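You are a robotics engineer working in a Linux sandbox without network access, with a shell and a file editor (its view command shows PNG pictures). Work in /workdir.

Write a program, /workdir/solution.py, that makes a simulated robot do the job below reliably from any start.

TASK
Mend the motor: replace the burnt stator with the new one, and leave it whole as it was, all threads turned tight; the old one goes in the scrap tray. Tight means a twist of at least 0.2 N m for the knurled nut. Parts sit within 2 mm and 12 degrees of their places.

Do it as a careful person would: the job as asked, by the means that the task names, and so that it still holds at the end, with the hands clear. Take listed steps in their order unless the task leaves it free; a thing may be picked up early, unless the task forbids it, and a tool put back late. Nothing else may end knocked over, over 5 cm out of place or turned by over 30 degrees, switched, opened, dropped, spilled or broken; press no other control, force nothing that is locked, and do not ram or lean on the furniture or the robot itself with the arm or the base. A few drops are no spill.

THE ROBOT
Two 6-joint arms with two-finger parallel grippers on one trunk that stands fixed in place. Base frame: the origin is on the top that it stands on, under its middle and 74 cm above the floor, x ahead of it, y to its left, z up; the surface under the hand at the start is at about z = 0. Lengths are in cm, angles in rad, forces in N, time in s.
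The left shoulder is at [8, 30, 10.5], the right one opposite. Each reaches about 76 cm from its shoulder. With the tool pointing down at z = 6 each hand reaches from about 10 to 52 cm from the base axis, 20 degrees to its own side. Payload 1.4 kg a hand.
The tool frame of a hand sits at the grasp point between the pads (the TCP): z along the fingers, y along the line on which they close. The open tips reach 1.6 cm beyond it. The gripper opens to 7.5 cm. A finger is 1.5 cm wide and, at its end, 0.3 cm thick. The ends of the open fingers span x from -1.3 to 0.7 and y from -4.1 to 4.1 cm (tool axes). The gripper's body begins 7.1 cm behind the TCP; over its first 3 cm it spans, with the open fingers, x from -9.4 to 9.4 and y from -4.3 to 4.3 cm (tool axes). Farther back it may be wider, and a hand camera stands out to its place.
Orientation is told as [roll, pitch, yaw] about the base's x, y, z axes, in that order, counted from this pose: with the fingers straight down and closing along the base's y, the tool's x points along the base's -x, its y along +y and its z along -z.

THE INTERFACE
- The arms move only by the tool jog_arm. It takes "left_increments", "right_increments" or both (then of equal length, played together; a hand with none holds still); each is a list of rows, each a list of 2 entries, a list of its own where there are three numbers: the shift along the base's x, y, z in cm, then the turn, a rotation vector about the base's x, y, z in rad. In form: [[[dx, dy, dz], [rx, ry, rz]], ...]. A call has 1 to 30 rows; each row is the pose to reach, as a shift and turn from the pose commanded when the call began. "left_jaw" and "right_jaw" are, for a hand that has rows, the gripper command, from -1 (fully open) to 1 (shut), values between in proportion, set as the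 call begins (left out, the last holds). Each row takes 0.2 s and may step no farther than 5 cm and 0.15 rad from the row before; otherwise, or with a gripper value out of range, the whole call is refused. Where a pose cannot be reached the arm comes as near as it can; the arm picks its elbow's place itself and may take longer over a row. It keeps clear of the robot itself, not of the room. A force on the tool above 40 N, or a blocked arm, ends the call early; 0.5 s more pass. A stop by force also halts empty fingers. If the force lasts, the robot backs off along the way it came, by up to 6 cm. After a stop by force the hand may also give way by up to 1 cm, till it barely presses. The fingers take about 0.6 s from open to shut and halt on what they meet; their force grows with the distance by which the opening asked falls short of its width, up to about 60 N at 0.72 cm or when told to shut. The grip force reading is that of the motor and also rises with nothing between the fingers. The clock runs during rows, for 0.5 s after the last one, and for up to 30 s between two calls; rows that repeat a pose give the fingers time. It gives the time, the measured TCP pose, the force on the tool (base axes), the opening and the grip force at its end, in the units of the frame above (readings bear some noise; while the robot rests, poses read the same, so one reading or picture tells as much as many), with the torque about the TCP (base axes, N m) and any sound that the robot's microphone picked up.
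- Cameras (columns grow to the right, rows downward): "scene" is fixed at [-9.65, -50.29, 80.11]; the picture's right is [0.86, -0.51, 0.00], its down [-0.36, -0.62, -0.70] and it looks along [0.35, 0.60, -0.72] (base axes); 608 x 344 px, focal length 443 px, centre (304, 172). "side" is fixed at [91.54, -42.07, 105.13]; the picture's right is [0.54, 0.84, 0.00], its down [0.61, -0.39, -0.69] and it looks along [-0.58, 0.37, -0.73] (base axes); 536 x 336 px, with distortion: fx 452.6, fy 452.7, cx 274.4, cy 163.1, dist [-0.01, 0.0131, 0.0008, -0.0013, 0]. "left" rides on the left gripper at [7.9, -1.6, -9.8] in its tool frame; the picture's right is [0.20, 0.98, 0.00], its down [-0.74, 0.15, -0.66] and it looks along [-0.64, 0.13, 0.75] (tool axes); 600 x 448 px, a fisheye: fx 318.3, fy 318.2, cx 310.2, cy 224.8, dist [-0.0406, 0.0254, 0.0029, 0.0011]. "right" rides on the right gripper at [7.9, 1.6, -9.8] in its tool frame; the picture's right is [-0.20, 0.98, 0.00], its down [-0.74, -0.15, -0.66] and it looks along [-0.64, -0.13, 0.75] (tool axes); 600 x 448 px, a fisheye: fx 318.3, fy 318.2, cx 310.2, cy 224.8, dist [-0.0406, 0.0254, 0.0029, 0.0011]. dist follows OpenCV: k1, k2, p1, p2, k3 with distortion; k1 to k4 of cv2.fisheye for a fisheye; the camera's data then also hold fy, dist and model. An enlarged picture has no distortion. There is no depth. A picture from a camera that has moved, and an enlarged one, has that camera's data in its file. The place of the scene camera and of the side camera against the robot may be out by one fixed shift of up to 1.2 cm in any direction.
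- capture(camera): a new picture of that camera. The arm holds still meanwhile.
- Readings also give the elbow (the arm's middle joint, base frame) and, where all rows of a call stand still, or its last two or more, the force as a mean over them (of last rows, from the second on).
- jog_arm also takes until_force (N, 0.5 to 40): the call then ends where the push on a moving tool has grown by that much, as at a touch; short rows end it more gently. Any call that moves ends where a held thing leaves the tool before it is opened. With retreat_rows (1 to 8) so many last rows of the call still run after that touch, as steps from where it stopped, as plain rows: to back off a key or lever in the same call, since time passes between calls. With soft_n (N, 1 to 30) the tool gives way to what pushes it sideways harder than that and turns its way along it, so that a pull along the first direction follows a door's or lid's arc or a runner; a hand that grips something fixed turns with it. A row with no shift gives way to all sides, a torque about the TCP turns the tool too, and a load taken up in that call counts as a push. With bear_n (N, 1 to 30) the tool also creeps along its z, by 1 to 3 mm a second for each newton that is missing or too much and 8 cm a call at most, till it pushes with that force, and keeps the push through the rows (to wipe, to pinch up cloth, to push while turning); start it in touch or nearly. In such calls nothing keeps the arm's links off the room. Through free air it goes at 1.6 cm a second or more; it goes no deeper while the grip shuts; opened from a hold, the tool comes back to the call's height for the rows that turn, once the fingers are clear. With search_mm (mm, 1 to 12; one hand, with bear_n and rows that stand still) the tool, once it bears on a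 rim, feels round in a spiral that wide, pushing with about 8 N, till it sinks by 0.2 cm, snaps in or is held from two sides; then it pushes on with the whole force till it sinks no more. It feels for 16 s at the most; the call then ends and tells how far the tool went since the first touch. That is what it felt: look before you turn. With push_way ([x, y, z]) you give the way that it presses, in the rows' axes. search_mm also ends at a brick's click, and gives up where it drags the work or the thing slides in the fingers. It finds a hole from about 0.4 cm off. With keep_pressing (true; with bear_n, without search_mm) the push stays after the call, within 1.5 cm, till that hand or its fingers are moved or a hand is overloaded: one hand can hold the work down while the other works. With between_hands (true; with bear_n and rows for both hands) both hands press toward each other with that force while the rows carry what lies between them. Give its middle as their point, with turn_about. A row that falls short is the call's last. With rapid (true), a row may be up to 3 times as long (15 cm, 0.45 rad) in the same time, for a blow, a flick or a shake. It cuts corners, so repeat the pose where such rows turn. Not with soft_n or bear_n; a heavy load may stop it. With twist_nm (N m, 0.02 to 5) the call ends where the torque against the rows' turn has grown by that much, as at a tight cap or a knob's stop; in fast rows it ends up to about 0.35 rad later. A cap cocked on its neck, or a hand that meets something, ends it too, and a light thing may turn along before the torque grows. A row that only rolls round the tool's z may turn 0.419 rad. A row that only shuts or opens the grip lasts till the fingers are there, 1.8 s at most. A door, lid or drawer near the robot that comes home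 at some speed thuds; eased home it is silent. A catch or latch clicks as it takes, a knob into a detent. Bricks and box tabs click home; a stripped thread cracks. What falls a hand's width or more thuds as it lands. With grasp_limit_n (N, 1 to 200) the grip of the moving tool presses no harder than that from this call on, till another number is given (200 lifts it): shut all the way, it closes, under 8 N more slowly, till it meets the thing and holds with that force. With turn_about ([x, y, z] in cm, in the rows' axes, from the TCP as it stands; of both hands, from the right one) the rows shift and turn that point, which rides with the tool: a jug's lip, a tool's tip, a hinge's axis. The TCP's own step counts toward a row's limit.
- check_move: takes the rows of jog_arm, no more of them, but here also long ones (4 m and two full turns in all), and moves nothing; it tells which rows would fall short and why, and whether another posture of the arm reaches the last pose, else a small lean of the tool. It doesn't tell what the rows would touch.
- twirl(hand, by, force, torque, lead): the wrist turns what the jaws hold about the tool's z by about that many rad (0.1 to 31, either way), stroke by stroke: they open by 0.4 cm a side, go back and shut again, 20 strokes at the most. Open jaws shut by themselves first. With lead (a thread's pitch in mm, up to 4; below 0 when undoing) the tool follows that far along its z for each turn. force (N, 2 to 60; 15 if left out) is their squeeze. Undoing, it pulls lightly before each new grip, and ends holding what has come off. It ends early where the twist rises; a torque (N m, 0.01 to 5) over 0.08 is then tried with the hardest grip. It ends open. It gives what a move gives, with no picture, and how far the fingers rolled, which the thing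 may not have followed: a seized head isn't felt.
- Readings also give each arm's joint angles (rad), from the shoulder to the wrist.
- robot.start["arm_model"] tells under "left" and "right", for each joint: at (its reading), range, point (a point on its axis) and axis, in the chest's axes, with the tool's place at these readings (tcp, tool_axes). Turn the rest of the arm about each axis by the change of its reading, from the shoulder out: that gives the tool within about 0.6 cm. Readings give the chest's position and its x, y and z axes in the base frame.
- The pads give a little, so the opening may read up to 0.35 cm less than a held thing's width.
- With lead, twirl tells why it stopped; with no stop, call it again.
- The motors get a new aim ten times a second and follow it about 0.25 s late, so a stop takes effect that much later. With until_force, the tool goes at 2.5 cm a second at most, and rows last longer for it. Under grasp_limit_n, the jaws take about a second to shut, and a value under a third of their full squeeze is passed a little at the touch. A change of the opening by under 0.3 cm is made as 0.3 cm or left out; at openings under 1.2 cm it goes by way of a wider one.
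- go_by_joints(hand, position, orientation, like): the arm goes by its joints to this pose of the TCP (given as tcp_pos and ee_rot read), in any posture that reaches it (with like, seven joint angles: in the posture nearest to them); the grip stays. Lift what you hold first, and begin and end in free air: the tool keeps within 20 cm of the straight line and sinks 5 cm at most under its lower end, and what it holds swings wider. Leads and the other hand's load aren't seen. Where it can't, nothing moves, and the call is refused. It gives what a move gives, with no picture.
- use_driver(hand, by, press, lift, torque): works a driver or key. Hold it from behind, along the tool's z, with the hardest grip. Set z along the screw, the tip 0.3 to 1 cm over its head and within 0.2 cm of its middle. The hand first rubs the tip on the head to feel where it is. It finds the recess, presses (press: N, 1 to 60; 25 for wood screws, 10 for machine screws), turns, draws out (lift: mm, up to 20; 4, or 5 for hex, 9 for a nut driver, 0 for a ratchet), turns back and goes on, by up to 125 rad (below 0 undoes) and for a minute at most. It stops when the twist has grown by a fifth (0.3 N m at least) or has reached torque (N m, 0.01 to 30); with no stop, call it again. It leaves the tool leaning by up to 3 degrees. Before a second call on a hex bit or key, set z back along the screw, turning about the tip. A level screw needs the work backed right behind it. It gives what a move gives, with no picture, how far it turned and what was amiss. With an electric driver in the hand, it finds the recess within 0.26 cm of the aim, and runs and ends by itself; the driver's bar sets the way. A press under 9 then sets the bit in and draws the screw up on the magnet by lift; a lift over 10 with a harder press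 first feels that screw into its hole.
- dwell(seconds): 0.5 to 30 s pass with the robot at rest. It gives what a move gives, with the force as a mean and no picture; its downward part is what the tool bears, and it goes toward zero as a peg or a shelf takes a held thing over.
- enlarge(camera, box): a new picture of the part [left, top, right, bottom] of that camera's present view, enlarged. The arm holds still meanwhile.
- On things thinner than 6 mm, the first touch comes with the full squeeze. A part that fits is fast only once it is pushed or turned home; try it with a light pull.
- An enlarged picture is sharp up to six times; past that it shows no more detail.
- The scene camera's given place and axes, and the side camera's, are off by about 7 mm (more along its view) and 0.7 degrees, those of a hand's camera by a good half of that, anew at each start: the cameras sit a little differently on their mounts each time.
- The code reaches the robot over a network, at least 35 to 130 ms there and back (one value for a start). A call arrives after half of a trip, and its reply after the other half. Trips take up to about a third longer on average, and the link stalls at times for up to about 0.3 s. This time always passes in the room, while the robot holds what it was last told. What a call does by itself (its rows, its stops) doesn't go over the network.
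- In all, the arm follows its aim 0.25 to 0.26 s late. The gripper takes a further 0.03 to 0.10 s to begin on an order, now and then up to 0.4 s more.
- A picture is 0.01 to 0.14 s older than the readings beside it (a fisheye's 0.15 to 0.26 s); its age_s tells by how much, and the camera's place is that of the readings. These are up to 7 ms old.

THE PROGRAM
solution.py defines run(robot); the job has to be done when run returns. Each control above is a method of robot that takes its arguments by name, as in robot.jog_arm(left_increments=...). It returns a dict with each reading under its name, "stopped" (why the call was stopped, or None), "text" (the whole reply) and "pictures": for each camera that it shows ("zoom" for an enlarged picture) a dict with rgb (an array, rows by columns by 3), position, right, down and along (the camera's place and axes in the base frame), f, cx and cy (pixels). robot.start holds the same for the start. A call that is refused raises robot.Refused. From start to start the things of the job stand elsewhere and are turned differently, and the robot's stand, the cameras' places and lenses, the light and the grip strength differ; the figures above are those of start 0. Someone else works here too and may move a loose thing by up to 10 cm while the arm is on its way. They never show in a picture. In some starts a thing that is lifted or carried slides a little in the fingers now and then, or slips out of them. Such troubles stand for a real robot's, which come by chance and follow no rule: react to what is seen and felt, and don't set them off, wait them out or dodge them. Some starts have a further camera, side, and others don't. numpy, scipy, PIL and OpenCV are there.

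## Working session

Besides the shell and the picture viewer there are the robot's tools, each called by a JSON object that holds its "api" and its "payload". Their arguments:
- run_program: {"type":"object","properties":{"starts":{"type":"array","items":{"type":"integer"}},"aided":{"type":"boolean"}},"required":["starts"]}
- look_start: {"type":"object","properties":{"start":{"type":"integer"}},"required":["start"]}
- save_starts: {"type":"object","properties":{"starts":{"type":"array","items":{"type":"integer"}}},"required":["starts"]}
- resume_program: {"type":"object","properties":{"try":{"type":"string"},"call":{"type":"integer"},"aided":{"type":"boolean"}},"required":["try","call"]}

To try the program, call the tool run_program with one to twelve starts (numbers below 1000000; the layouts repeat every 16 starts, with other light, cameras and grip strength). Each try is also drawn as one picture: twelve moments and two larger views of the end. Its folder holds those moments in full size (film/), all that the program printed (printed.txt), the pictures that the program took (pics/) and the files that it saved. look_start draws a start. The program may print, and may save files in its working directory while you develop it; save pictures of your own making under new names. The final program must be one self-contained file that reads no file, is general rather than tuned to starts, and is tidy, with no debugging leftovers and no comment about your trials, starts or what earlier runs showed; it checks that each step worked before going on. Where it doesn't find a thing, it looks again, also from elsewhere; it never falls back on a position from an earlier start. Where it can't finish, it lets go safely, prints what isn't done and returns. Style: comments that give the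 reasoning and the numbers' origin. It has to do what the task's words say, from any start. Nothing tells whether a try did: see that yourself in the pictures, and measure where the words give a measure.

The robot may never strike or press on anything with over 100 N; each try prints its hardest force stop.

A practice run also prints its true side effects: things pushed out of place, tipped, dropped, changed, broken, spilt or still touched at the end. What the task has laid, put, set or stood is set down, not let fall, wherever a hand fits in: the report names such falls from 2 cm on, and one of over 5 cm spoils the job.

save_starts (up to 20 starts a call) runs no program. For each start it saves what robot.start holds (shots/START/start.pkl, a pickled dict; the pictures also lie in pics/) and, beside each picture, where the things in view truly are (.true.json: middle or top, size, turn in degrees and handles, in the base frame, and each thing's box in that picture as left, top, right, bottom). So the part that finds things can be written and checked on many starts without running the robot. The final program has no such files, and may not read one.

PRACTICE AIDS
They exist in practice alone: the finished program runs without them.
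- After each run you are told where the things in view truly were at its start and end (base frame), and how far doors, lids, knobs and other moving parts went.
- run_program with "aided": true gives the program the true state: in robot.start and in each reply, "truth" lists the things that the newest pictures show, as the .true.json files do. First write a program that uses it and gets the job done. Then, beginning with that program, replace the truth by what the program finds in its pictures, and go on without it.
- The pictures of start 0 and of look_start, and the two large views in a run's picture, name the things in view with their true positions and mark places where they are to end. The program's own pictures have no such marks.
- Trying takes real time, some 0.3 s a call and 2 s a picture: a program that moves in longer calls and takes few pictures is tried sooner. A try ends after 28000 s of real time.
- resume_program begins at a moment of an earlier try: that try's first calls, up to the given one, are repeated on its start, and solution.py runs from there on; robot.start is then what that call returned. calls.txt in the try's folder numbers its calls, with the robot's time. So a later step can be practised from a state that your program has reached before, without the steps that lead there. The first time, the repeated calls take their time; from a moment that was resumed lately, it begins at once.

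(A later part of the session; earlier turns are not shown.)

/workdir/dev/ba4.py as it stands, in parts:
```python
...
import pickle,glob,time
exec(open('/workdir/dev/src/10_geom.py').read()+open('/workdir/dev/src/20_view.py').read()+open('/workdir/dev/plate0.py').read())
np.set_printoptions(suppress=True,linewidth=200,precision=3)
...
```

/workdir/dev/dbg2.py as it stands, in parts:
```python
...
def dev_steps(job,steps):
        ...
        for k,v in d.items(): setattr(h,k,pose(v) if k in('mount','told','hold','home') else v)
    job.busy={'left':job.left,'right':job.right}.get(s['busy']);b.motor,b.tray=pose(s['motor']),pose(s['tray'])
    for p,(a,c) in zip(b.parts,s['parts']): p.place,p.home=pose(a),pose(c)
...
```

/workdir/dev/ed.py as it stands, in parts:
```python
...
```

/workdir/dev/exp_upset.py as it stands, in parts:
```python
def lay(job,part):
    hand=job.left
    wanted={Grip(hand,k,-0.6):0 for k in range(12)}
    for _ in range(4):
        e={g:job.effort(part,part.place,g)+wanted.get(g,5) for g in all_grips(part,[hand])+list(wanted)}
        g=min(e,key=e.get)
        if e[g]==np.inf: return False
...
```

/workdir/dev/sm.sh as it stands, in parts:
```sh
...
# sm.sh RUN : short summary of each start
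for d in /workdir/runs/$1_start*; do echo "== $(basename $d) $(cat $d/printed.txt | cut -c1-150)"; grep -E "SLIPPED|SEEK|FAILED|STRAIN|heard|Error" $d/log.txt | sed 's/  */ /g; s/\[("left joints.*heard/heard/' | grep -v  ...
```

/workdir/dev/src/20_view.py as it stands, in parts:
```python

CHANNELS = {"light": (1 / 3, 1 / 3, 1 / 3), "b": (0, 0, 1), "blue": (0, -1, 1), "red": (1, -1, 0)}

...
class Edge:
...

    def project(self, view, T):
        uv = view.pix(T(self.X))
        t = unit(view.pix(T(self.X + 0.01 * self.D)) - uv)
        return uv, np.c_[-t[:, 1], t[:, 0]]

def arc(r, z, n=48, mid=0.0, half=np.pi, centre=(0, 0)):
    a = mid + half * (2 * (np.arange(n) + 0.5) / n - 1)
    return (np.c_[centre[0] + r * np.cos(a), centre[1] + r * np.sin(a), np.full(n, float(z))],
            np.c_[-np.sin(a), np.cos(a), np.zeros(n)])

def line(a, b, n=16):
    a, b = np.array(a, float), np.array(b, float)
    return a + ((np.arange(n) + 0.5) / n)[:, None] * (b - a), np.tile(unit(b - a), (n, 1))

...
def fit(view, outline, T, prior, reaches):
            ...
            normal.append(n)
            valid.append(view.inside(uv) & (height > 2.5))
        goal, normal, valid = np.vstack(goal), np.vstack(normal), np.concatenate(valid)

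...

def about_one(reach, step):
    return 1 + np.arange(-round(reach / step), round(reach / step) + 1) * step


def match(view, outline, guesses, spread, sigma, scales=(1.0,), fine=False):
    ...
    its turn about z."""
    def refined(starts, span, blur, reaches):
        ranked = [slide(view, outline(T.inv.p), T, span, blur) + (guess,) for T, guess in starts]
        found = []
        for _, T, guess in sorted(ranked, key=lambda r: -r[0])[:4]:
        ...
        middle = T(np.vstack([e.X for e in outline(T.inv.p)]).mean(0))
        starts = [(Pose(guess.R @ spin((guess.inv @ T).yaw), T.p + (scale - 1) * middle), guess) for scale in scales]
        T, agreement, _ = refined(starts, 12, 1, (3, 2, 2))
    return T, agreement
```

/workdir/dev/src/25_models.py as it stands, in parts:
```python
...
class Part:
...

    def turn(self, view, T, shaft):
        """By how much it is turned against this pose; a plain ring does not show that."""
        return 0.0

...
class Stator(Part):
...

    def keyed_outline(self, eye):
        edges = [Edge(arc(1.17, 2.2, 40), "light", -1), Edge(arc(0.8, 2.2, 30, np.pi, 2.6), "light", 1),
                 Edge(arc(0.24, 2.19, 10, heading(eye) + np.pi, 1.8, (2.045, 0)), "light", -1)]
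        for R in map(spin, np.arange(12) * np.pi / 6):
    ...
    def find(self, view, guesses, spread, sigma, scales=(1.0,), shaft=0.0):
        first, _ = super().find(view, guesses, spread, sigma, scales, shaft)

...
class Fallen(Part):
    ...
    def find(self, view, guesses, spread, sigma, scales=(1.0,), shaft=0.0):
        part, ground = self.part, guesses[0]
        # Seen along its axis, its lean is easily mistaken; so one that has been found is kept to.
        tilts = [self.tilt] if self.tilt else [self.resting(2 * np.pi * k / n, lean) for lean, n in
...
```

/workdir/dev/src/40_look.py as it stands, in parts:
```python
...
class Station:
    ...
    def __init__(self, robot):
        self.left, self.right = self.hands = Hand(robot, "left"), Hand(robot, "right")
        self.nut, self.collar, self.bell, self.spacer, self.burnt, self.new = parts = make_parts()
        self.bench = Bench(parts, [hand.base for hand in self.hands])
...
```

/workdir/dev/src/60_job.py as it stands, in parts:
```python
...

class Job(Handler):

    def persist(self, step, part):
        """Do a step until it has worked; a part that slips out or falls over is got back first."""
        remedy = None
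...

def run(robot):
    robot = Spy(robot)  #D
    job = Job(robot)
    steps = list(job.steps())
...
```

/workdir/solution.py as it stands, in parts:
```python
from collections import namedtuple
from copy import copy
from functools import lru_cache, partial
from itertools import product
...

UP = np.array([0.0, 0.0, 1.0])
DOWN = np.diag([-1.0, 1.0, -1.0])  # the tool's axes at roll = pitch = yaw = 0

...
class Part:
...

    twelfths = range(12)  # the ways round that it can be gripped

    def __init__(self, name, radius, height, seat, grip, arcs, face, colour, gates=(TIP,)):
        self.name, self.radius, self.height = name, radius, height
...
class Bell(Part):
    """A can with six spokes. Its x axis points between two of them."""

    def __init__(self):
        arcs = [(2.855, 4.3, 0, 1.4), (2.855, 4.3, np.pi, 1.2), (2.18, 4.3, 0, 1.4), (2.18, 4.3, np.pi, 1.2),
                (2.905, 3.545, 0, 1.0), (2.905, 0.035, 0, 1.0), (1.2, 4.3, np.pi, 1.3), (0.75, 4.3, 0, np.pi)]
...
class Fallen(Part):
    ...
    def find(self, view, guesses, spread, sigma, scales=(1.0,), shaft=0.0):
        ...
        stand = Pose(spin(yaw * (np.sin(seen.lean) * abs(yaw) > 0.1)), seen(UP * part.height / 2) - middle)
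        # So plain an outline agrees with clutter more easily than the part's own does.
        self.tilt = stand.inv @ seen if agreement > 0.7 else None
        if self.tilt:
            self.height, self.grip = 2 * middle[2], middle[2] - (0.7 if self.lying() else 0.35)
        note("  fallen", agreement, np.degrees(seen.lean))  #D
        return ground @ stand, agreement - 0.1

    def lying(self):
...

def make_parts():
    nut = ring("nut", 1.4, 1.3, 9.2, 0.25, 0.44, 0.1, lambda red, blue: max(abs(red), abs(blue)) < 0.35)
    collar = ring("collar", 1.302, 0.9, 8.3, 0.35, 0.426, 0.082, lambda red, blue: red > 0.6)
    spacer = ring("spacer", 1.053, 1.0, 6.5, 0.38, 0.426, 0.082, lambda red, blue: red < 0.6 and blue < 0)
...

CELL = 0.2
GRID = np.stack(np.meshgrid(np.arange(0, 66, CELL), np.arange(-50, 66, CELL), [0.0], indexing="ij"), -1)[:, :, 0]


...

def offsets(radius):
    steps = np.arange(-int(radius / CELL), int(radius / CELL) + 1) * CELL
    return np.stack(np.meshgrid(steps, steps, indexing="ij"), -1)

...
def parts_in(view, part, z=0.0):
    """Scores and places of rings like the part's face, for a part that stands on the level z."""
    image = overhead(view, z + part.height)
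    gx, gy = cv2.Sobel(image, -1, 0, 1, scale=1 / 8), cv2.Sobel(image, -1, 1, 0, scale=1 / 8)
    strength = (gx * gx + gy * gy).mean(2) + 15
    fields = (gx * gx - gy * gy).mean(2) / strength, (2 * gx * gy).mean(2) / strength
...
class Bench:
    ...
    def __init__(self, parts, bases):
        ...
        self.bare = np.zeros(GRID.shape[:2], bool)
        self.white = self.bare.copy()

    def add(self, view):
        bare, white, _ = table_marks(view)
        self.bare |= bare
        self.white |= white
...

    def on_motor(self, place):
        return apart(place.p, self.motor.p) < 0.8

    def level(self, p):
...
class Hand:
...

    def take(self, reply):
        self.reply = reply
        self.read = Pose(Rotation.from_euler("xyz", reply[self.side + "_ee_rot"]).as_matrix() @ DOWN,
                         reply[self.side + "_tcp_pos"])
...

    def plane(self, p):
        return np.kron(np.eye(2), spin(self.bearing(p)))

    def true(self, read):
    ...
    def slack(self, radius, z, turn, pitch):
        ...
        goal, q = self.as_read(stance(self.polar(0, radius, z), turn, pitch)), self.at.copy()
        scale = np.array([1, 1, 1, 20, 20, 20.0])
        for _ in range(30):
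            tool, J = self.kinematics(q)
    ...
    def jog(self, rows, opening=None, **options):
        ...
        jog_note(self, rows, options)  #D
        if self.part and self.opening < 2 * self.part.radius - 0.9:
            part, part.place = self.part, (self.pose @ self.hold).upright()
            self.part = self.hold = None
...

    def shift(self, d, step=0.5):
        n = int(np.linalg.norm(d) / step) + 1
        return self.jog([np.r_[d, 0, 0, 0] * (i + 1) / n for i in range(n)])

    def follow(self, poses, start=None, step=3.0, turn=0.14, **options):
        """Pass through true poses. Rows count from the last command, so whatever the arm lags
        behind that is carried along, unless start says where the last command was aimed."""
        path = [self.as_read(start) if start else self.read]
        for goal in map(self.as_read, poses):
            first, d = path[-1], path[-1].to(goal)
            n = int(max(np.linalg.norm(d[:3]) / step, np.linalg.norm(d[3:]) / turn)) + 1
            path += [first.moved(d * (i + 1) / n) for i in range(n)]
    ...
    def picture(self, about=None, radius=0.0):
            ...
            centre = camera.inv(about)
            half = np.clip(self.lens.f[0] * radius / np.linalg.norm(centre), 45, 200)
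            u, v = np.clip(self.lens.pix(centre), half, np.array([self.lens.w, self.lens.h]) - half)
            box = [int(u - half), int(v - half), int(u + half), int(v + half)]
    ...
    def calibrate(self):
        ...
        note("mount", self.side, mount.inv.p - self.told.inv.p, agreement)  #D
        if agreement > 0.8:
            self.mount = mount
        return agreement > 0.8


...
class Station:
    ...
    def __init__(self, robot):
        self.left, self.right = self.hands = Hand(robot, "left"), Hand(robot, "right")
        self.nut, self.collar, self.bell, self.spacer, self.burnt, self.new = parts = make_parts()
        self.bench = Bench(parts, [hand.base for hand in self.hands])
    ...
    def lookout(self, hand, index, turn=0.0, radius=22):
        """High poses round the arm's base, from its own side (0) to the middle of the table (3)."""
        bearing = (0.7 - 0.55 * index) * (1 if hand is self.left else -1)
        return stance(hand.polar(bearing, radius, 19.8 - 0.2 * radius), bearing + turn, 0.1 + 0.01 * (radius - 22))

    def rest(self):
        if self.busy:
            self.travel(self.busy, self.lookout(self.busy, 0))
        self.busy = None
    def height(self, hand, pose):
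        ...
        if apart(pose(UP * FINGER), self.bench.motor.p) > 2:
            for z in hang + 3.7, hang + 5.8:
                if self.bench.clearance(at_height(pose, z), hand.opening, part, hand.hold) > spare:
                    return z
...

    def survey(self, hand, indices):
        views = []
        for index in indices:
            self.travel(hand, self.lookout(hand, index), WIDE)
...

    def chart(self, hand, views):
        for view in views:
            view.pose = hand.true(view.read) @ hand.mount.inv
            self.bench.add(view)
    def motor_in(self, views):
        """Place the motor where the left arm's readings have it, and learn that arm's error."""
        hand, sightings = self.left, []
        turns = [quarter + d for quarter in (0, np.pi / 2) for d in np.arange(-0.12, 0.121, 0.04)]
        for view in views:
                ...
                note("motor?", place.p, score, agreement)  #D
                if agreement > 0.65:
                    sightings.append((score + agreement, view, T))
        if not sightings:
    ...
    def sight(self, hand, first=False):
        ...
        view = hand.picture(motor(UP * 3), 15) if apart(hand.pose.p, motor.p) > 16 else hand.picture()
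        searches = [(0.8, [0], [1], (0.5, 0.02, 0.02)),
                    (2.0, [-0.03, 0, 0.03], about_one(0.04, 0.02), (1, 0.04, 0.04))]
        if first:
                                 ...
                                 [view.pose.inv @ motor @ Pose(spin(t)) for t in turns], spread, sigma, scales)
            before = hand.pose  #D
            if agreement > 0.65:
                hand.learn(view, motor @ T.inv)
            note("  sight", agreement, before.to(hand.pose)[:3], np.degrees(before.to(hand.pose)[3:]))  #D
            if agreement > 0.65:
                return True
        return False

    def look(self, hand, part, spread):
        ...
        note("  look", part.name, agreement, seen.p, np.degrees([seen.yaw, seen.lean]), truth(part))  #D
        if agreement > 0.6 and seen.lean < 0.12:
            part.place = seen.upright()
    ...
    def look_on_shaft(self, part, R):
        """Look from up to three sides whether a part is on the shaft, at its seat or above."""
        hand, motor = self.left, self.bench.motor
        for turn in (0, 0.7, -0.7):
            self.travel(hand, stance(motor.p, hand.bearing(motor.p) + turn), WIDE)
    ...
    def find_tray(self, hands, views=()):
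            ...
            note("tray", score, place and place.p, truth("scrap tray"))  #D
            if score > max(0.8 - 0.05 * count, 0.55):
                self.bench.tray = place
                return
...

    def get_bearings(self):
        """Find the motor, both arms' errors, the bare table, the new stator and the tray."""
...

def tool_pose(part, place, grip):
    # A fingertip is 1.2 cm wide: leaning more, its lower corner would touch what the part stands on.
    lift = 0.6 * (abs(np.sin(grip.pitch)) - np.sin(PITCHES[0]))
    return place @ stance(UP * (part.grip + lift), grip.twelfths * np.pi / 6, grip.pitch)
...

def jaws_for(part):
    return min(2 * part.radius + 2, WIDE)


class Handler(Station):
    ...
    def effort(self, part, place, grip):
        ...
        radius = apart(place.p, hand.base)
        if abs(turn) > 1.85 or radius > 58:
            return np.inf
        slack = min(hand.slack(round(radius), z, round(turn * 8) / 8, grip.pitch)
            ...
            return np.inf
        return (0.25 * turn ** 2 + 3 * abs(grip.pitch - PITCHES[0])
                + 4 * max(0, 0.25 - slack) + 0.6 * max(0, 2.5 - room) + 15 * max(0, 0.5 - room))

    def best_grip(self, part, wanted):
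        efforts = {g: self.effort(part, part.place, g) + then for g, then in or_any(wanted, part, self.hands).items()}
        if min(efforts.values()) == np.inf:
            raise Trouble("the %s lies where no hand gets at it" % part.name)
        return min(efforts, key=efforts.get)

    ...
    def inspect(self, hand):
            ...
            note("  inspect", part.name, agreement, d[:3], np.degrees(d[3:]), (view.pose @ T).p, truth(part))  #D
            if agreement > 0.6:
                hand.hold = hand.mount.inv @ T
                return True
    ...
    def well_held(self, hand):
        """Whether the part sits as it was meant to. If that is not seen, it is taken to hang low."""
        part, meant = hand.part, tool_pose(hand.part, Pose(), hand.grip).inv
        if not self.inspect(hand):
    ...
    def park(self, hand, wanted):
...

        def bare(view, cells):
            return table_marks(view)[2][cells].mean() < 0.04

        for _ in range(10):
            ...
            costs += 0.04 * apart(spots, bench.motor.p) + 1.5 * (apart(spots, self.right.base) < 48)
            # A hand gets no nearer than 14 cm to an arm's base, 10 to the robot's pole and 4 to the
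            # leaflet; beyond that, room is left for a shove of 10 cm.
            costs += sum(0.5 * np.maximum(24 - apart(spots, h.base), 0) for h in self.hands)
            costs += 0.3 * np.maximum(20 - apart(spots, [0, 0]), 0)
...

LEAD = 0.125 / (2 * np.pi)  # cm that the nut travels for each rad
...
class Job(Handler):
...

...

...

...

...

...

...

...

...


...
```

```bash
cd /workdir/runs; ls 025_start244 | head -20; grep -E "SEATED" 025_start244/log.txt | cut -c1-120; for d in 02[125]_start* 016_start*; do grep -h "look bell" $d/log.txt | tail -1 | sed 's/.*| true/true/' | tr '\n' ' '; echo $d; done | head -5; tail -32 025_start244/log.txt | sed 's/  */ /g; s/\[("left joints.*//' | cut -c1-190
```

```text
calls.txt
film
film.png
finds.pk
log.txt
pics
printed.txt
solution.py
state0.pk
state1.pk
state10.pk
state11.pk
state12.pk
state13.pk
state14.pk
state2.pk
state3.pk
state4.pk
state5.pk
state6.pk
[442 538s] SEATED? new stator [-0.01 -0.01  0.05] -0.40
[488 579s] SEATED? spacer [ 0.01 -0.03  0.03] 0.00
[565 634s] SEATED? bell [-0.01  0.04  0.04] 0.39
[608 668s] SEATED? collar [-0.02  0.    0.02] 0.00
[764 891s] SEATED? nut [-0.03 -0.    0.1 ] 0.00
true [31.0, 13.0] z4.05 y-90.0 t0 021_start208
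true [31.0, 13.0] z4.05 y-89.0 t0 021_start217
true [38.2, 15.6] z4.05 y-134.0 t0 021_start220
true [36.0, 23.0] z4.05 y-89.0 t0 021_start221
true [31.0, 8.0] z4.05 y-90.0 t0 021_start222
[743 874s] jog l 24 [-0.27 -0.23 0. ] tips [31.14 12.67 9.45] yaw 57 lag [-0.08 0.19 0.15] F [1.5, -1.9, 0.9] T [-0.02, 0.04, -0.08] o 4.83 
[744 874s] sight 0.96 [-0.03 -0.04 -0. ] [0.1 0.08 0.1 ]
[745 874s] look nut 0.87 [31.08 12.74 9.28] [-0. 0.96] | true [31.0, 13.0] z9.25 y97.0 t0
[746 875s] jog l 1 [-0.15 0.09 0.06] tips [30.84 12.96 9.42] yaw 59 lag [ 0.01 -0. 0.24] F [-1.6, 1.3, -1.3] T [-0.06, 0.0, -0.04] o 4.83 
[747 876s] jog l 1 [ 0.18 -0.16 0.11] tips [30.89 12.98 9.47] yaw 59 lag [ 0.15 -0.19 0.3 ] F [-1.2, -0.5, -0.5] T [0.01, 0.06, 0.0] o 4.83 
[748 877s] jog l 1 [ 0.14 -0.19 0.06] tips [30.95 12.87 9.5 ] yaw 59 lag [ 0.22 -0.27 0.33] F [-1.0, 0.6, -1.5] T [0.0, 0.03, 0.02] o 4.83 
[749 878s] jog l 2 [0. 0. 0.] tips [31.05 12.8 9.5 ] yaw 58 lag [ 0.13 -0.21 0.33] F [-1.5, 0.4, 0.9] T [0.05, 0.09, 0.08] o 2.62 
[750 880s] jog l 25 [ 0.27 0.41 -0.06] tips [31.12 12.77 9.49] yaw 39 lag [ 0.13 -0.21 0.33] F [0.4, -0.2, 0.1] T [0.08, -0.02, -0.05] o 2.62 stopped in row 4 (left hand): the torque grew by
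[751 881s] jog l 2 [0. 0. 0.] tips [31.12 12.77 9.49] yaw 39 lag [ 0.13 -0.21 0.33] F [-0.8, 1.0, -0.8] T [0.07, 0.11, 0.01] o 2.62 
[752 882s] jog l 1 [-0.01 0.01 -0. ] tips [31.1 12.75 9.49] yaw 39 lag [ 0.15 -0.18 0.32] F [0.2, 0.4, -0.5] T [0.1, 0.1, 0.25] o 2.62 
[754 883s] jog l 1 [-0.01 0.01 -0. ] tips [31.11 12.76 9.49] yaw 38 lag [ 0.13 -0.19 0.32] F [0.0, -1.8, -0.4] T [0.3, 0.23, 0.41] o 2.62 
[756 885s] jog l 1 [-0.01 0.01 -0. ] tips [31.11 12.74 9.49] yaw 36 lag [ 0.12 -0.19 0.32] F [-0.4, -1.0, 0.2] T [0.03, 0.03, 0.47] o 2.62 
[758 887s] jog l 1 [-0.01 0.01 -0. ] tips [31.14 12.77 9.51] yaw 34 lag [ 0.09 -0.2 0.3 ] F [1.5, -3.8, 1.7] T [0.26, 0.16, 0.64] o 2.62 
[760 889s] jog l 1 [-0.01 0.01 -0. ] tips [31.1 12.67 9.48] yaw 32 lag [ 0.11 -0.16 0.32] F [-1.5, -0.6, -0.5] T [0.26, 0.19, 0.67] o 2.62 
[761 890s] STRAIN [0.0, 0.2, 0.39, 0.44, 0.45, 0.47]
[761 890s] TWIST True 0.47 0.08
[762 891s] jog l 2 [0. 0. 0.] tips [31. 12.87 9.49] yaw 29 lag [ 0.22 -0.33 0.31] F [-0.2, 0.7, 0.3] T [0.03, 0.05, 0.04] o 4.81 
[763 891s] sight 0.86 [0.08 0.25 0.02] [-0.16 -0.44 0.36]
[764 891s] look nut 0.85 [31. 12.79 9.3 ] [58.59 1.25] | true [31.0, 13.0] z9.15 y69.0 t0
[764 891s] SEATED? nut [-0.03 -0. 0.1 ] 0.00
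[764 891s] SAVED 1
[764 891s] STEP see that the burnt stator is still in the tray
[764 891s] tray 0 None | true [21.8, -10.7] z1.10 y-73.0 t0
[765 892s] jog l 2 [ 0. -0. 2.89] tips [31.05 13.16 11.96] yaw 29 lag [ 0.26 -0.37 0.75] F [-0.2, 1.8, -2.5] T [0.0, -0.06, 0.08] o 4.81 
[766 893s] jog l 1 [ 0.1 -0.02 0.44] tips [31.16 13.1 12.53] yaw 29 lag [ 0.26 -0.34 0.62] F [-2.9, 1.1, -3.2] T [-0.05, -0.03, 0.07] o 4.81 
[767 898s] jog l 23 [-8.06 31.13 2.88] tips [23.02 44.25 15.7 ] yaw 40 lag [ 0.07 -0.42 0.32] F [2.4, 0.0, 0.7] T [0.03, 0.03, 0.05] o 4.81 
[768 902s] jog r 17 [-3.39 31.71 -0.16] tips [ 18.98 -12.23 15.06] yaw 54 lag [-0.24 0.25 0.11] F [0.1, -0.9, -0.1] T [-0.01, 0.07, 0.05] o 7.51 
[769 902s] tray 0.9106371 [ 21.8 -10.8 0. ] | true [21.8, -10.7] z1.10 y-73.0 t0
[770 902s] look burnt stator 0.70 [ 21.84 -10.91 0.29] [59.88 1.06] | true [21.9, -10.8] z0.40 y151.0 t0
[770 902s] SAVED 0
[771 904s] jog r 2 [0. 0. 0.] tips [ 18.98 -12.23 15.06] yaw 54 lag [-0.24 0.25 0.11] F [-0.1, -0.8, -0.8] T [0.0, 0.05, 0.04] o 7.51 
[772 908s] jog r 17 [ 3.32 -31.62 0.34] tips [ 22.73 -44.09 15.37] yaw -40 lag [-0.14 0.16 0.14] F [0.6, -0.2, -0.5] T [-0.02, 0.01, 0.02] o 7.51 
```

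```bash
cd /workdir/dev; cp -r src src_025; python3 - <<'E'
from ed import *
# ---------- header
sub('10','''from collections import namedtuple
from copy import copy
''','''"""Mend the motor. Nut, collar, bell, spacer and burnt stator come off the shaft one by one, the burnt
stator is stood in the scrap tray, and the new stator and the other parts go on in the reverse order.

The holes have under a millimetre of play, while the arms' readings are off by several millimetres
and degrees. So everything is measured with the hands' own cameras, by laying the things' outlines on
the edges in a picture: the fingers tell how the camera is mounted, the motor's plate tells the arm's
error, and each part is measured before it is gripped, in the fingers, and after it is let go. What
is not where it was left, or slips out of the fingers, is searched for and taken again.

One hand, the fitter, does all the work at the motor; the other serves the table beyond its reach.
Lengths are in cm and angles in rad, in the base frame unless something else is said.
"""

from collections import namedtuple
from contextlib import suppress
from copy import copy
''')
sub('10','''UP = np.array([0.0, 0.0, 1.0])
''','''# ---- Geometry ----

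UP = np.array([0.0, 0.0, 1.0])
''')
s=open('src/20_view.py').read()
open('src/20_view.py','w').write(s.replace('''CHANNELS = {''','''# ---- Laying outlines on pictures ----

# A true outline agrees with the picture at two thirds of its points or more, a wrong one at under half.
SURE = 0.6
CHANNELS = {''',1))
sub('20','''def arc(r, z, n=48, mid=0.0, half=np.pi, centre=(0, 0)):
''','''def arc(r, z, n=48, mid=0.0, half=np.pi, centre=(0, 0)):
    """Points and tangents of a level circle, from the angle mid - half to mid + half."""
''')
sub('20','''def line(a, b, n=16):
''','''def line(a, b, n=16):
    """Points and tangents from a to b."""
''')
sub('20','''            valid.append(view.inside(uv) & (height > 2.5))
''','''            valid.append(view.inside(uv) & (height > 2.5))  # lower steps are the picture's grain
''')
sub('20','''        for _ in range(4):
            r = misses(T)
''','''        # Gauss-Newton steps, in which points that have snapped to some other edge count less.
        for _ in range(4):
            r = misses(T)
''')
sub('20','''def about_one(reach, step):
''','''def about_one(reach, step):
    """Factors from 1 - reach to 1 + reach."""
''')
sub('20','''        starts = [(Pose(guess.R @ spin((guess.inv @ T).yaw), T.p + (scale - 1) * middle), guess) for scale in scales]
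''','''        R = guess.R @ spin((guess.inv @ T).yaw)
        starts = [(Pose(R, T.p + (scale - 1) * middle), guess) for scale in scales]
''')
# ---------- bell drag
sub('25','''    twelfths = range(12)  # the ways round that it can be gripped
''','''    twelfths = range(12)  # the ways round that it can be gripped
    drag = 0.0  # how far the nut turns it along in coming tight
''')
sub('25','''    """A can with six spokes. Its x axis points between two of them."""
''','''    """A can with six spokes. Its x axis points between two of them."""

    drag = 0.07  # it turns freely until the nut clamps it, a few degrees after the first touch
''')
sub('60','''        part.home = successor.home = Pose(part.place.R, part.home.p)
''','''        part.home = successor.home = Pose(part.place.R @ spin(successor.drag), part.home.p)
''')
sub('25','''def make_parts():
''','''def make_parts():
    """From the top of the motor down, and the new stator. The nut is grey, the collar red, the spacer brass."""
''')
sub('25','''        return ground @ stand, agreement - 0.1
''','''        return ground @ stand, agreement - stricter
''')
sub('25','''        # So plain an outline agrees with clutter more easily than the part's own does.
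        self.tilt = stand.inv @ seen if agreement > 0.7 else None
''','''        stricter = 0.1  # so plain an outline agrees with clutter more easily than the part's own does
        self.tilt = stand.inv @ seen if agreement - stricter > SURE else None
''')
sub('40','if agreement > 0.6 and seen.lean','if agreement > SURE and seen.lean')
sub('50','''            if agreement > 0.6:
''','''            if agreement > SURE:
''')
# ---------- bench
sub('27','''CELL = 0.2
GRID = np.stack(np.meshgrid(np.arange(0, 66, CELL), np.arange(-50, 66, CELL), [0.0], indexing="ij"), -1)[:, :, 0]
''','''# The map covers what the hands reach, with about one cell for each pixel of a hand's camera.
CELL = 0.2
GRID = np.stack(np.meshgrid(np.arange(0, 66, CELL), np.arange(-50, 66, CELL), [0.0], indexing="ij"), -1)[:, :, 0]
''')
sub('27','''def offsets(radius):
''','''def offsets(radius):
    """The places of a square of cells round its middle."""
''')
sub('27','''    image = overhead(view, z + part.height)
''','''    image = overhead(view, z + part.height)
    # Edge directions as doubled angles, since a rim may be lighter or darker than what lies round it.
''')
sub('27','''    def add(self, view):
''','''    def add(self, view):
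        """Chart what a picture shows of the table."""
''')
sub('27','''        self.white = self.bare.copy()

''','''        self.white = self.bare.copy()
        self.free = self.from_leaflet = None  # each cell's distance from what is not bare, and from the leaflet

''')
sub('27','''    def on_motor(self, place):
''','''    def on_motor(self, place):
        """Whether a place is on the shaft; a part beside it is at least 1.4 cm off."""
''')
# ---------- hand
sub('30','''    def take(self, reply):
''','''    def take(self, reply):
        """Keep a call's readings."""
''')
sub('30','''    def plane(self, p):
''','''    def plane(self, p):
        """The turn, for a shift and a turn together, from the axes of the arm's plane to the base's."""
''')
sub('30','''        scale = np.array([1, 1, 1, 20, 20, 20.0])
''','''        scale = np.array([1, 1, 1, 20, 20, 20.0])  # a turn counts like the shift it makes at the wrist
''')
sub('30','''        if self.part and self.opening < 2 * self.part.radius - 0.9:
''','''        # The fingers are told to shut all the way, so they close on nothing when a part is gone.
        if self.part and self.opening < 2 * self.part.radius - 0.9:
''')
sub('30','''    def shift(self, d, step=0.5):
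''','''    def shift(self, d, step=0.5):
        """Move the command by d, by at most step (cm) in a row."""
''')
sub('30','''    def follow(self, poses, start=None, step=3.0, turn=0.14, **options):
        """Pass through true poses. Rows count from the last command, so whatever the arm lags
        behind that is carried along, unless start says where the last command was aimed."""
        path = [self.as_read(start) if start else self.read]
''','''    def follow(self, poses, step=3.0, **options):
        """Pass through true poses. Rows count from the last command, so whatever the arm sags
        below that is carried along. A row may turn by 0.15 rad, and a call may have 30 of them."""
        path = [self.read]
''')
sub('30','np.linalg.norm(d[3:]) / turn)) + 1','np.linalg.norm(d[3:]) / 0.14)) + 1')
sub('30','''            half = np.clip(self.lens.f[0] * radius / np.linalg.norm(centre), 45, 200)
''','''            # Enlarging gains nothing beyond six times, which is a box of 90 pixels.
            half = np.clip(self.lens.f[0] * radius / np.linalg.norm(centre), 45, 200)
''')
sub('30','''        if agreement > 0.8:
            self.mount = mount
        return agreement > 0.8
''','''        if agreement > 0.8:  # nothing hides the fingers, and everything else rests on this
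            self.mount = mount
''')
# ---------- fitter / helper
sub('40','''        self.left, self.right = self.hands = Hand(robot, "left"), Hand(robot, "right")
''','''        self.fitter, self.helper = self.hands = Hand(robot, "left"), Hand(robot, "right")
''')
sub('40','(1 if hand is self.left else -1)','np.sign(hand.base[1])')
sub('40','''    def rest(self):
''','''    def rest(self):
        """Send the hand that is out back to its own side."""
''')
sub('40','''            for z in hang + 3.7, hang + 5.8:
''','''            for z in hang + TRAY[2] + 1.5, hang + self.bell.height + 1.5:
''')
sub('40','''    def survey(self, hand, indices):
''','''    def survey(self, hand, indices):
        """Pictures from these lookouts; the camera is calibrated at the first one that allows it."""
''')
sub('40','''    def chart(self, hand, views):
''','''    def chart(self, hand, views):
        """Enter pictures in the map, now that the arm's error is known."""
''')
sub('40','''        """Place the motor where the left arm's readings have it, and learn that arm's error."""
        hand, sightings = self.left, []
        turns =''','''        """Place the motor where the fitter's readings have it, and learn that arm's error."""
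        hand, sightings = self.fitter, []
        # The map tells the plate's turn to within the arm's error, and hardly which side is the longer.
        turns =''')
sub('40','''                if agreement > 0.65:
                    sightings''','''                if agreement > SURE + 0.05:
                    sightings''')
sub('40','''        searches = [(0.8, [0], [1], (0.5, 0.02, 0.02)),
''','''        # Spread, turns, distances and doubts: a near search and a wider one, or one as wide as the arm may err.
        searches = [(0.8, [0], [1], (0.5, 0.02, 0.02)),
''')
sub('40','''            before = hand.pose  #D
            if agreement > 0.65:
                hand.learn(view, motor @ T.inv)
            note("  sight", agreement, before.to(hand.pose)[:3], np.degrees(before.to(hand.pose)[3:]))  #D
            if agreement > 0.65:
                return True
''','''            before = hand.pose.to(motor @ T.inv @ hand.mount)  #D
            note("  sight", agreement, before[:3], np.degrees(before[3:]))  #D
            if agreement > SURE + 0.05:
                hand.learn(view, motor @ T.inv)
                return True
''')
sub('40','''        hand, motor = self.left, self.bench.motor
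''','''        hand, motor = self.fitter, self.bench.motor
''')
between('40','''    def get_bearings(self):''',None,'''    def find_motor(self):
        """The hand that sees the motor within its reach becomes the fitter. Gives its pictures."""
        for self.fitter, self.helper in self.hands, self.hands[::-1]:
            views = []
            for indices in range(4), (3.5, 2.5, 1.5, 0.5):
                views += self.survey(self.fitter, indices)
                if self.motor_in(views):
                    return views
        raise Trouble("the motor is not to be found")

    def get_bearings(self):
        """Find the motor, both arms' errors, the bare table, the tray and the new stator."""
        for hand in self.hands:
            # The hands may begin beside the motor's top: first up, then back to the robot.
            hand.follow([hand.pose.moved(np.array([-1, 0, 3, 0, 0, 0])), self.lookout(hand, 0)], opening=WIDE)
        views = self.find_motor()
        self.chart(self.fitter, views)
        hand, motor = self.helper, self.bench.motor
        for part in self.bench.parts:
            part.home = motor @ Pose(spin(np.pi), UP * part.seat)
            part.place = None if part is self.new else part.home
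        views = self.survey(hand, range(4))
        for index in (3, 2, 3.5, 1):
            post = self.lookout(hand, index)
            turn = np.clip(wrap(heading(motor.p - post.p) - post.yaw), -1.3, 1.3)
            self.travel(hand, self.lookout(hand, index, turn))
            if self.sight(hand, first=True):
                break
        else:
            raise Trouble("the %s hand does not see the motor" % hand.side)
        self.chart(hand, views)
        self.find_tray(self.hands, views)
        self.seek(self.new)
''')
sub('40','''            if score > max(0.8 - 0.05 * count, 0.55):
''','''            # A whole rim scores about 0.9; the longer it takes, the more of it may be hidden.
            if score > max(0.8 - 0.05 * count, 0.55):
''')
for f in ('50_handle','60_job'):
    s=open(f'src/{f}.py').read().replace('self.left','self.fitter').replace('self.right','self.helper');open(f'src/{f}.py','w').write(s)
sub('50','''def tool_pose(part, place, grip):
''','''def tool_pose(part, place, grip):
    """Where the tool has to be to hold a part that stands at a place."""
''')
sub('50','''def jaws_for(part):
''','''def jaws_for(part):
    """An opening with 1 cm to spare on each side."""
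''')
sub('50','''        if abs(turn) > 1.85 or radius > 58:
''','''        if abs(turn) > 1.85 or radius > 58:  # plainly beyond the wrist's range or the arm's length
''')
sub('50','''        return (0.25 * turn ** 2''','''        # Turning and leaning cost little, joints near their ends more, and under 5 mm of room most.
        return (0.25 * turn ** 2''')
sub('50','''    def best_grip(self, part, wanted):
        efforts = {g: self.effort(part, part.place, g) + then for g, then in or_any(wanted, part, self.hands).items()}
''','''    def best_grip(self, part, wanted):
        """The grip with the least effort, where the part stands and where it is to go."""
        grips = or_any(wanted, part, self.hands)
        efforts = {grip: self.effort(part, part.place, grip) + then for grip, then in grips.items()}
''')
sub('50','''        efforts = {grip: self.effort(part, part.home, grip) for grip in all_grips(part, [self.fitter], PITCHES[:1])}
''','''        grips = all_grips(part, [self.fitter], PITCHES[:1])
        efforts = {grip: self.effort(part, part.home, grip) for grip in grips}
''')
sub('50','''        """Whether the part sits as it was meant to. If that is not seen, it is taken to hang low."""
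''','''        """Whether the part sits so nearly as it was meant to that the arm can make up for the rest.
        If it is not seen, it is taken to hang low."""
''')
sub('50','''            # A hand gets no nearer than 14 cm to an arm's base, 10 to the robot's pole and 4 to the
            # leaflet; beyond that, room is left for a shove of 10 cm.
''','''            # A hand gets no nearer than 14 cm to an arm's base, 10 to the robot's pole and 4 to the
            # leaflet, so places within another 10 cm of these are poor ones.
''')
sub('50','''        def bare(view, cells):
''','''        def bare(view, cells):
            """Whether hardly any of these cells shows a colour that is not the table's."""
''')
# ---------- job
sub('60','''    def recover(self, part):
''','''    def recover(self, part):
        """Open the empty fingers, and find the part that should have been in them."""
''')
sub('60','''        for gate in part.gates:
            for attempt''','''        for gate in part.gates:
            # A part that is caught on an edge is lifted off it, aimed anew and pressed a little harder.
            for attempt''')
sub('60','''        if self.busy is not hand or apart(hand.pose.p, home.p) > 2 or not (self.sight(hand) and self.look(hand, part, 1.0)):
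''','''        above = self.busy is hand and apart(hand.pose.p, home.p) <= 2
        if not (above and self.sight(hand) and self.look(hand, part, 1.0)):
''')
sub('60','''    def take_off(self, part):
''','''    def take_off(self, part):
        """Lift a part off the shaft and stand it on the table."""
''')
sub('60','''    def put_on(self, part):
''','''    def put_on(self, part):
        """Bring a part to its seat, unless it is there."""
''')
sub('60','''        def red(view, cells):
''','''        def red(view, cells):
            """Whether these cells show the tray's floor: the tray is loose, and may have been moved."""
''')
sub('60','''    def unscrew(self, nut):
        hand = self.fitter
        # It takes about six turns.
''','''    def unscrew(self, nut):
        """Turn the nut off stroke by stroke, and stand it on the table."""
        hand = self.fitter
        # Its 7.5 mm of thread take six turns; strokes for more than twice that are allowed.
''')
sub('60','''    def screw_on(self, nut):
''','''    def screw_on(self, nut):
        """Run the nut down stroke by stroke; tells whether it is tight on its seat."""
''')
sub('60','''LEAD = 0.125 / (2 * np.pi)  # cm that the nut travels for each rad''','''LEAD = 0.125 / (2 * np.pi)  # cm that the nut travels for each rad: the shaft is an M8''')
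between('60','''    def stand_back(self):''','def run','''    def stand_back(self):
        """Put down what is still held, and take the hands away."""
        hand = self.busy
        if not hand:
            return
        with suppress(Trouble):
            if hand.part:
                self.park(hand, {hand.grip: 0})
            else:
                hand.open(max(hand.opening, 5))
        if hand.part:  # no better place was found than the one right under the hand
            self.let_go(hand, self.lower(hand, hand.pose(UP * FINGER)[2] + 0.5, 0.4))
        self.rest()


''')
for f in ('dbg2.py','exp_upset.py'):
    s=open(f).read().replace('job.left','job.hands[0]').replace('job.right','job.hands[1]');open(f,'w').write(s)
E
grep -n "start=\|turn=\|\.left\|\.right\|calibrate" src/*.py
cat > lint.py <<'E'
import ast,re,sys,builtins,collections
src=open('/workdir/solution.py').read();t=ast.parse(src)
for i,l in enumerate(src.splitlines(),1):
    if len(l)>120 or l.rstrip()!=l: print('long',i,len(l))
words=collections.Counter(re.findall(r'[A-Za-z_]\w*',src))
defined=set(dir(builtins))
for n in ast.walk(t):
    if isinstance(n,(ast.FunctionDef,ast.ClassDef)):
        defined.add(n.name)
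        if words[n.name]<2 and not n.name.startswith('__'): print('unused def',n.name)
    if isinstance(n,ast.arg): defined.add(n.arg)
    if isinstance(n,ast.Name) and isinstance(n.ctx,ast.Store): defined.add(n.id)
    if isinstance(n,ast.alias):
        defined.add(n.asname or n.name)
        if words[n.asname or n.name]<2: print('unused import',n.name)
    if isinstance(n,ast.ExceptHandler) and n.name: defined.add(n.name)
loads={n.attr for n in ast.walk(t) if isinstance(n,ast.Attribute) and isinstance(n.ctx,ast.Load)}
print('attrs never read',{n.attr for n in ast.walk(t) if isinstance(n,ast.Attribute) and isinstance(n.ctx,ast.Store)}-loads)
for n in ast.walk(t):
    if isinstance(n,ast.Name) and n.id not in defined: print('undefined',n.id,n.lineno)
    if isinstance(n,ast.FunctionDef):
        st={m.id for m in ast.walk(n) if isinstance(m,ast.Name) and isinstance(m.ctx,ast.Store)}|{a.arg for a in n.args.args}
        ld={m.id for m in ast.walk(n) if isinstance(m,ast.Name) and isinstance(m.ctx,ast.Load)}
        if st-ld-{'_','self'}: print('unused in',n.name,st-ld-{'_','self'})
print('no doc:',[n.name for n in ast.walk(t) if isinstance(n,(ast.FunctionDef,ast.ClassDef)) and not ast.get_docstring(n) and len(n.body)>2 and not n.name.startswith('__')])
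E
python3 build.py final; python3 lint.py
```

```text
src/30_hand.py:200:    def calibrate(self):
src/40_look.py:14:    def lookout(self, hand, index, turn=0.0, radius=22):
src/40_look.py:119:        """Pictures from these lookouts; the camera is calibrated at the first one that allows it."""
src/40_look.py:124:                hand.calibrate()
1837 lines
attrs never read {'spacer', 'collar'}
unused in turn {'view', 'shaft', 'T'}
unused in topness {'view', 'T'}
unused in turn {'shaft'}
unused in outline {'eye'}
unused in find {'shaft', 'sigma'}
no doc: ['Job', 'run', 'project', 'refined', 'turn', 'keyed_outline', 'find', 'find']
```

```bash
cd /workdir/dev; python3 - <<'E'
from ed import *
sub('40','self.nut, self.collar, self.bell, self.spacer, self.burnt, self.new = parts','self.nut, _, self.bell, _, self.burnt, self.new = parts')
sub('60','''class Job(Handler):

''','''class Job(Handler):
    """The steps. Each tells whether it has worked, and can be begun again from whatever it has left."""

''')
sub('25','''    def keyed_outline(self, eye):
''','''    def keyed_outline(self, eye):
        """The hub but for its keyway, the dot, and the ends of the shoes that face the eye."""
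''')
sub('25','''    def turn(self, view, T, shaft):
        X = arc(1.7''','''    def turn(self, view, T, shaft):
        """The phase of the purple spokes along a circle."""
        X = arc(1.7''')
sub('25','''        first, _ = super().find(''','''        """The hub gives its place and the dot its turn; the whole outline then refines both."""
        first, _ = super().find(''')
sub('25','''        part, ground = self.part, guesses[0]
''','''        """Try the ways that it can lie, and give the pose of the upright part that it stands in as."""
        part, ground = self.part, guesses[0]
''')
sub('20','''    def project(self, view, T):
''','''    def project(self, view, T):
        """Pixels and outward normals, for a thing with the pose T in the camera's frame."""
''')
sub('20','''    def refined(starts, span, blur, reaches):
''','''    def refined(starts, span, blur, reaches):
        """Slide the outline from each start, and fit the four that match best."""
''')
sub('60','''def run(robot):
''','''def run(robot):
    """Do the steps in turn; where one cannot be done, say what is left and let go."""
''')
E
python3 build.py final; python3 lint.py;python3 build.py dev
```

```text
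1845 lines
attrs never read set()
unused in turn {'view', 'shaft', 'T'}
unused in topness {'view', 'T'}
unused in turn {'shaft'}
unused in outline {'eye'}
unused in find {'shaft', 'sigma'}
no doc: []
1945 lines
```

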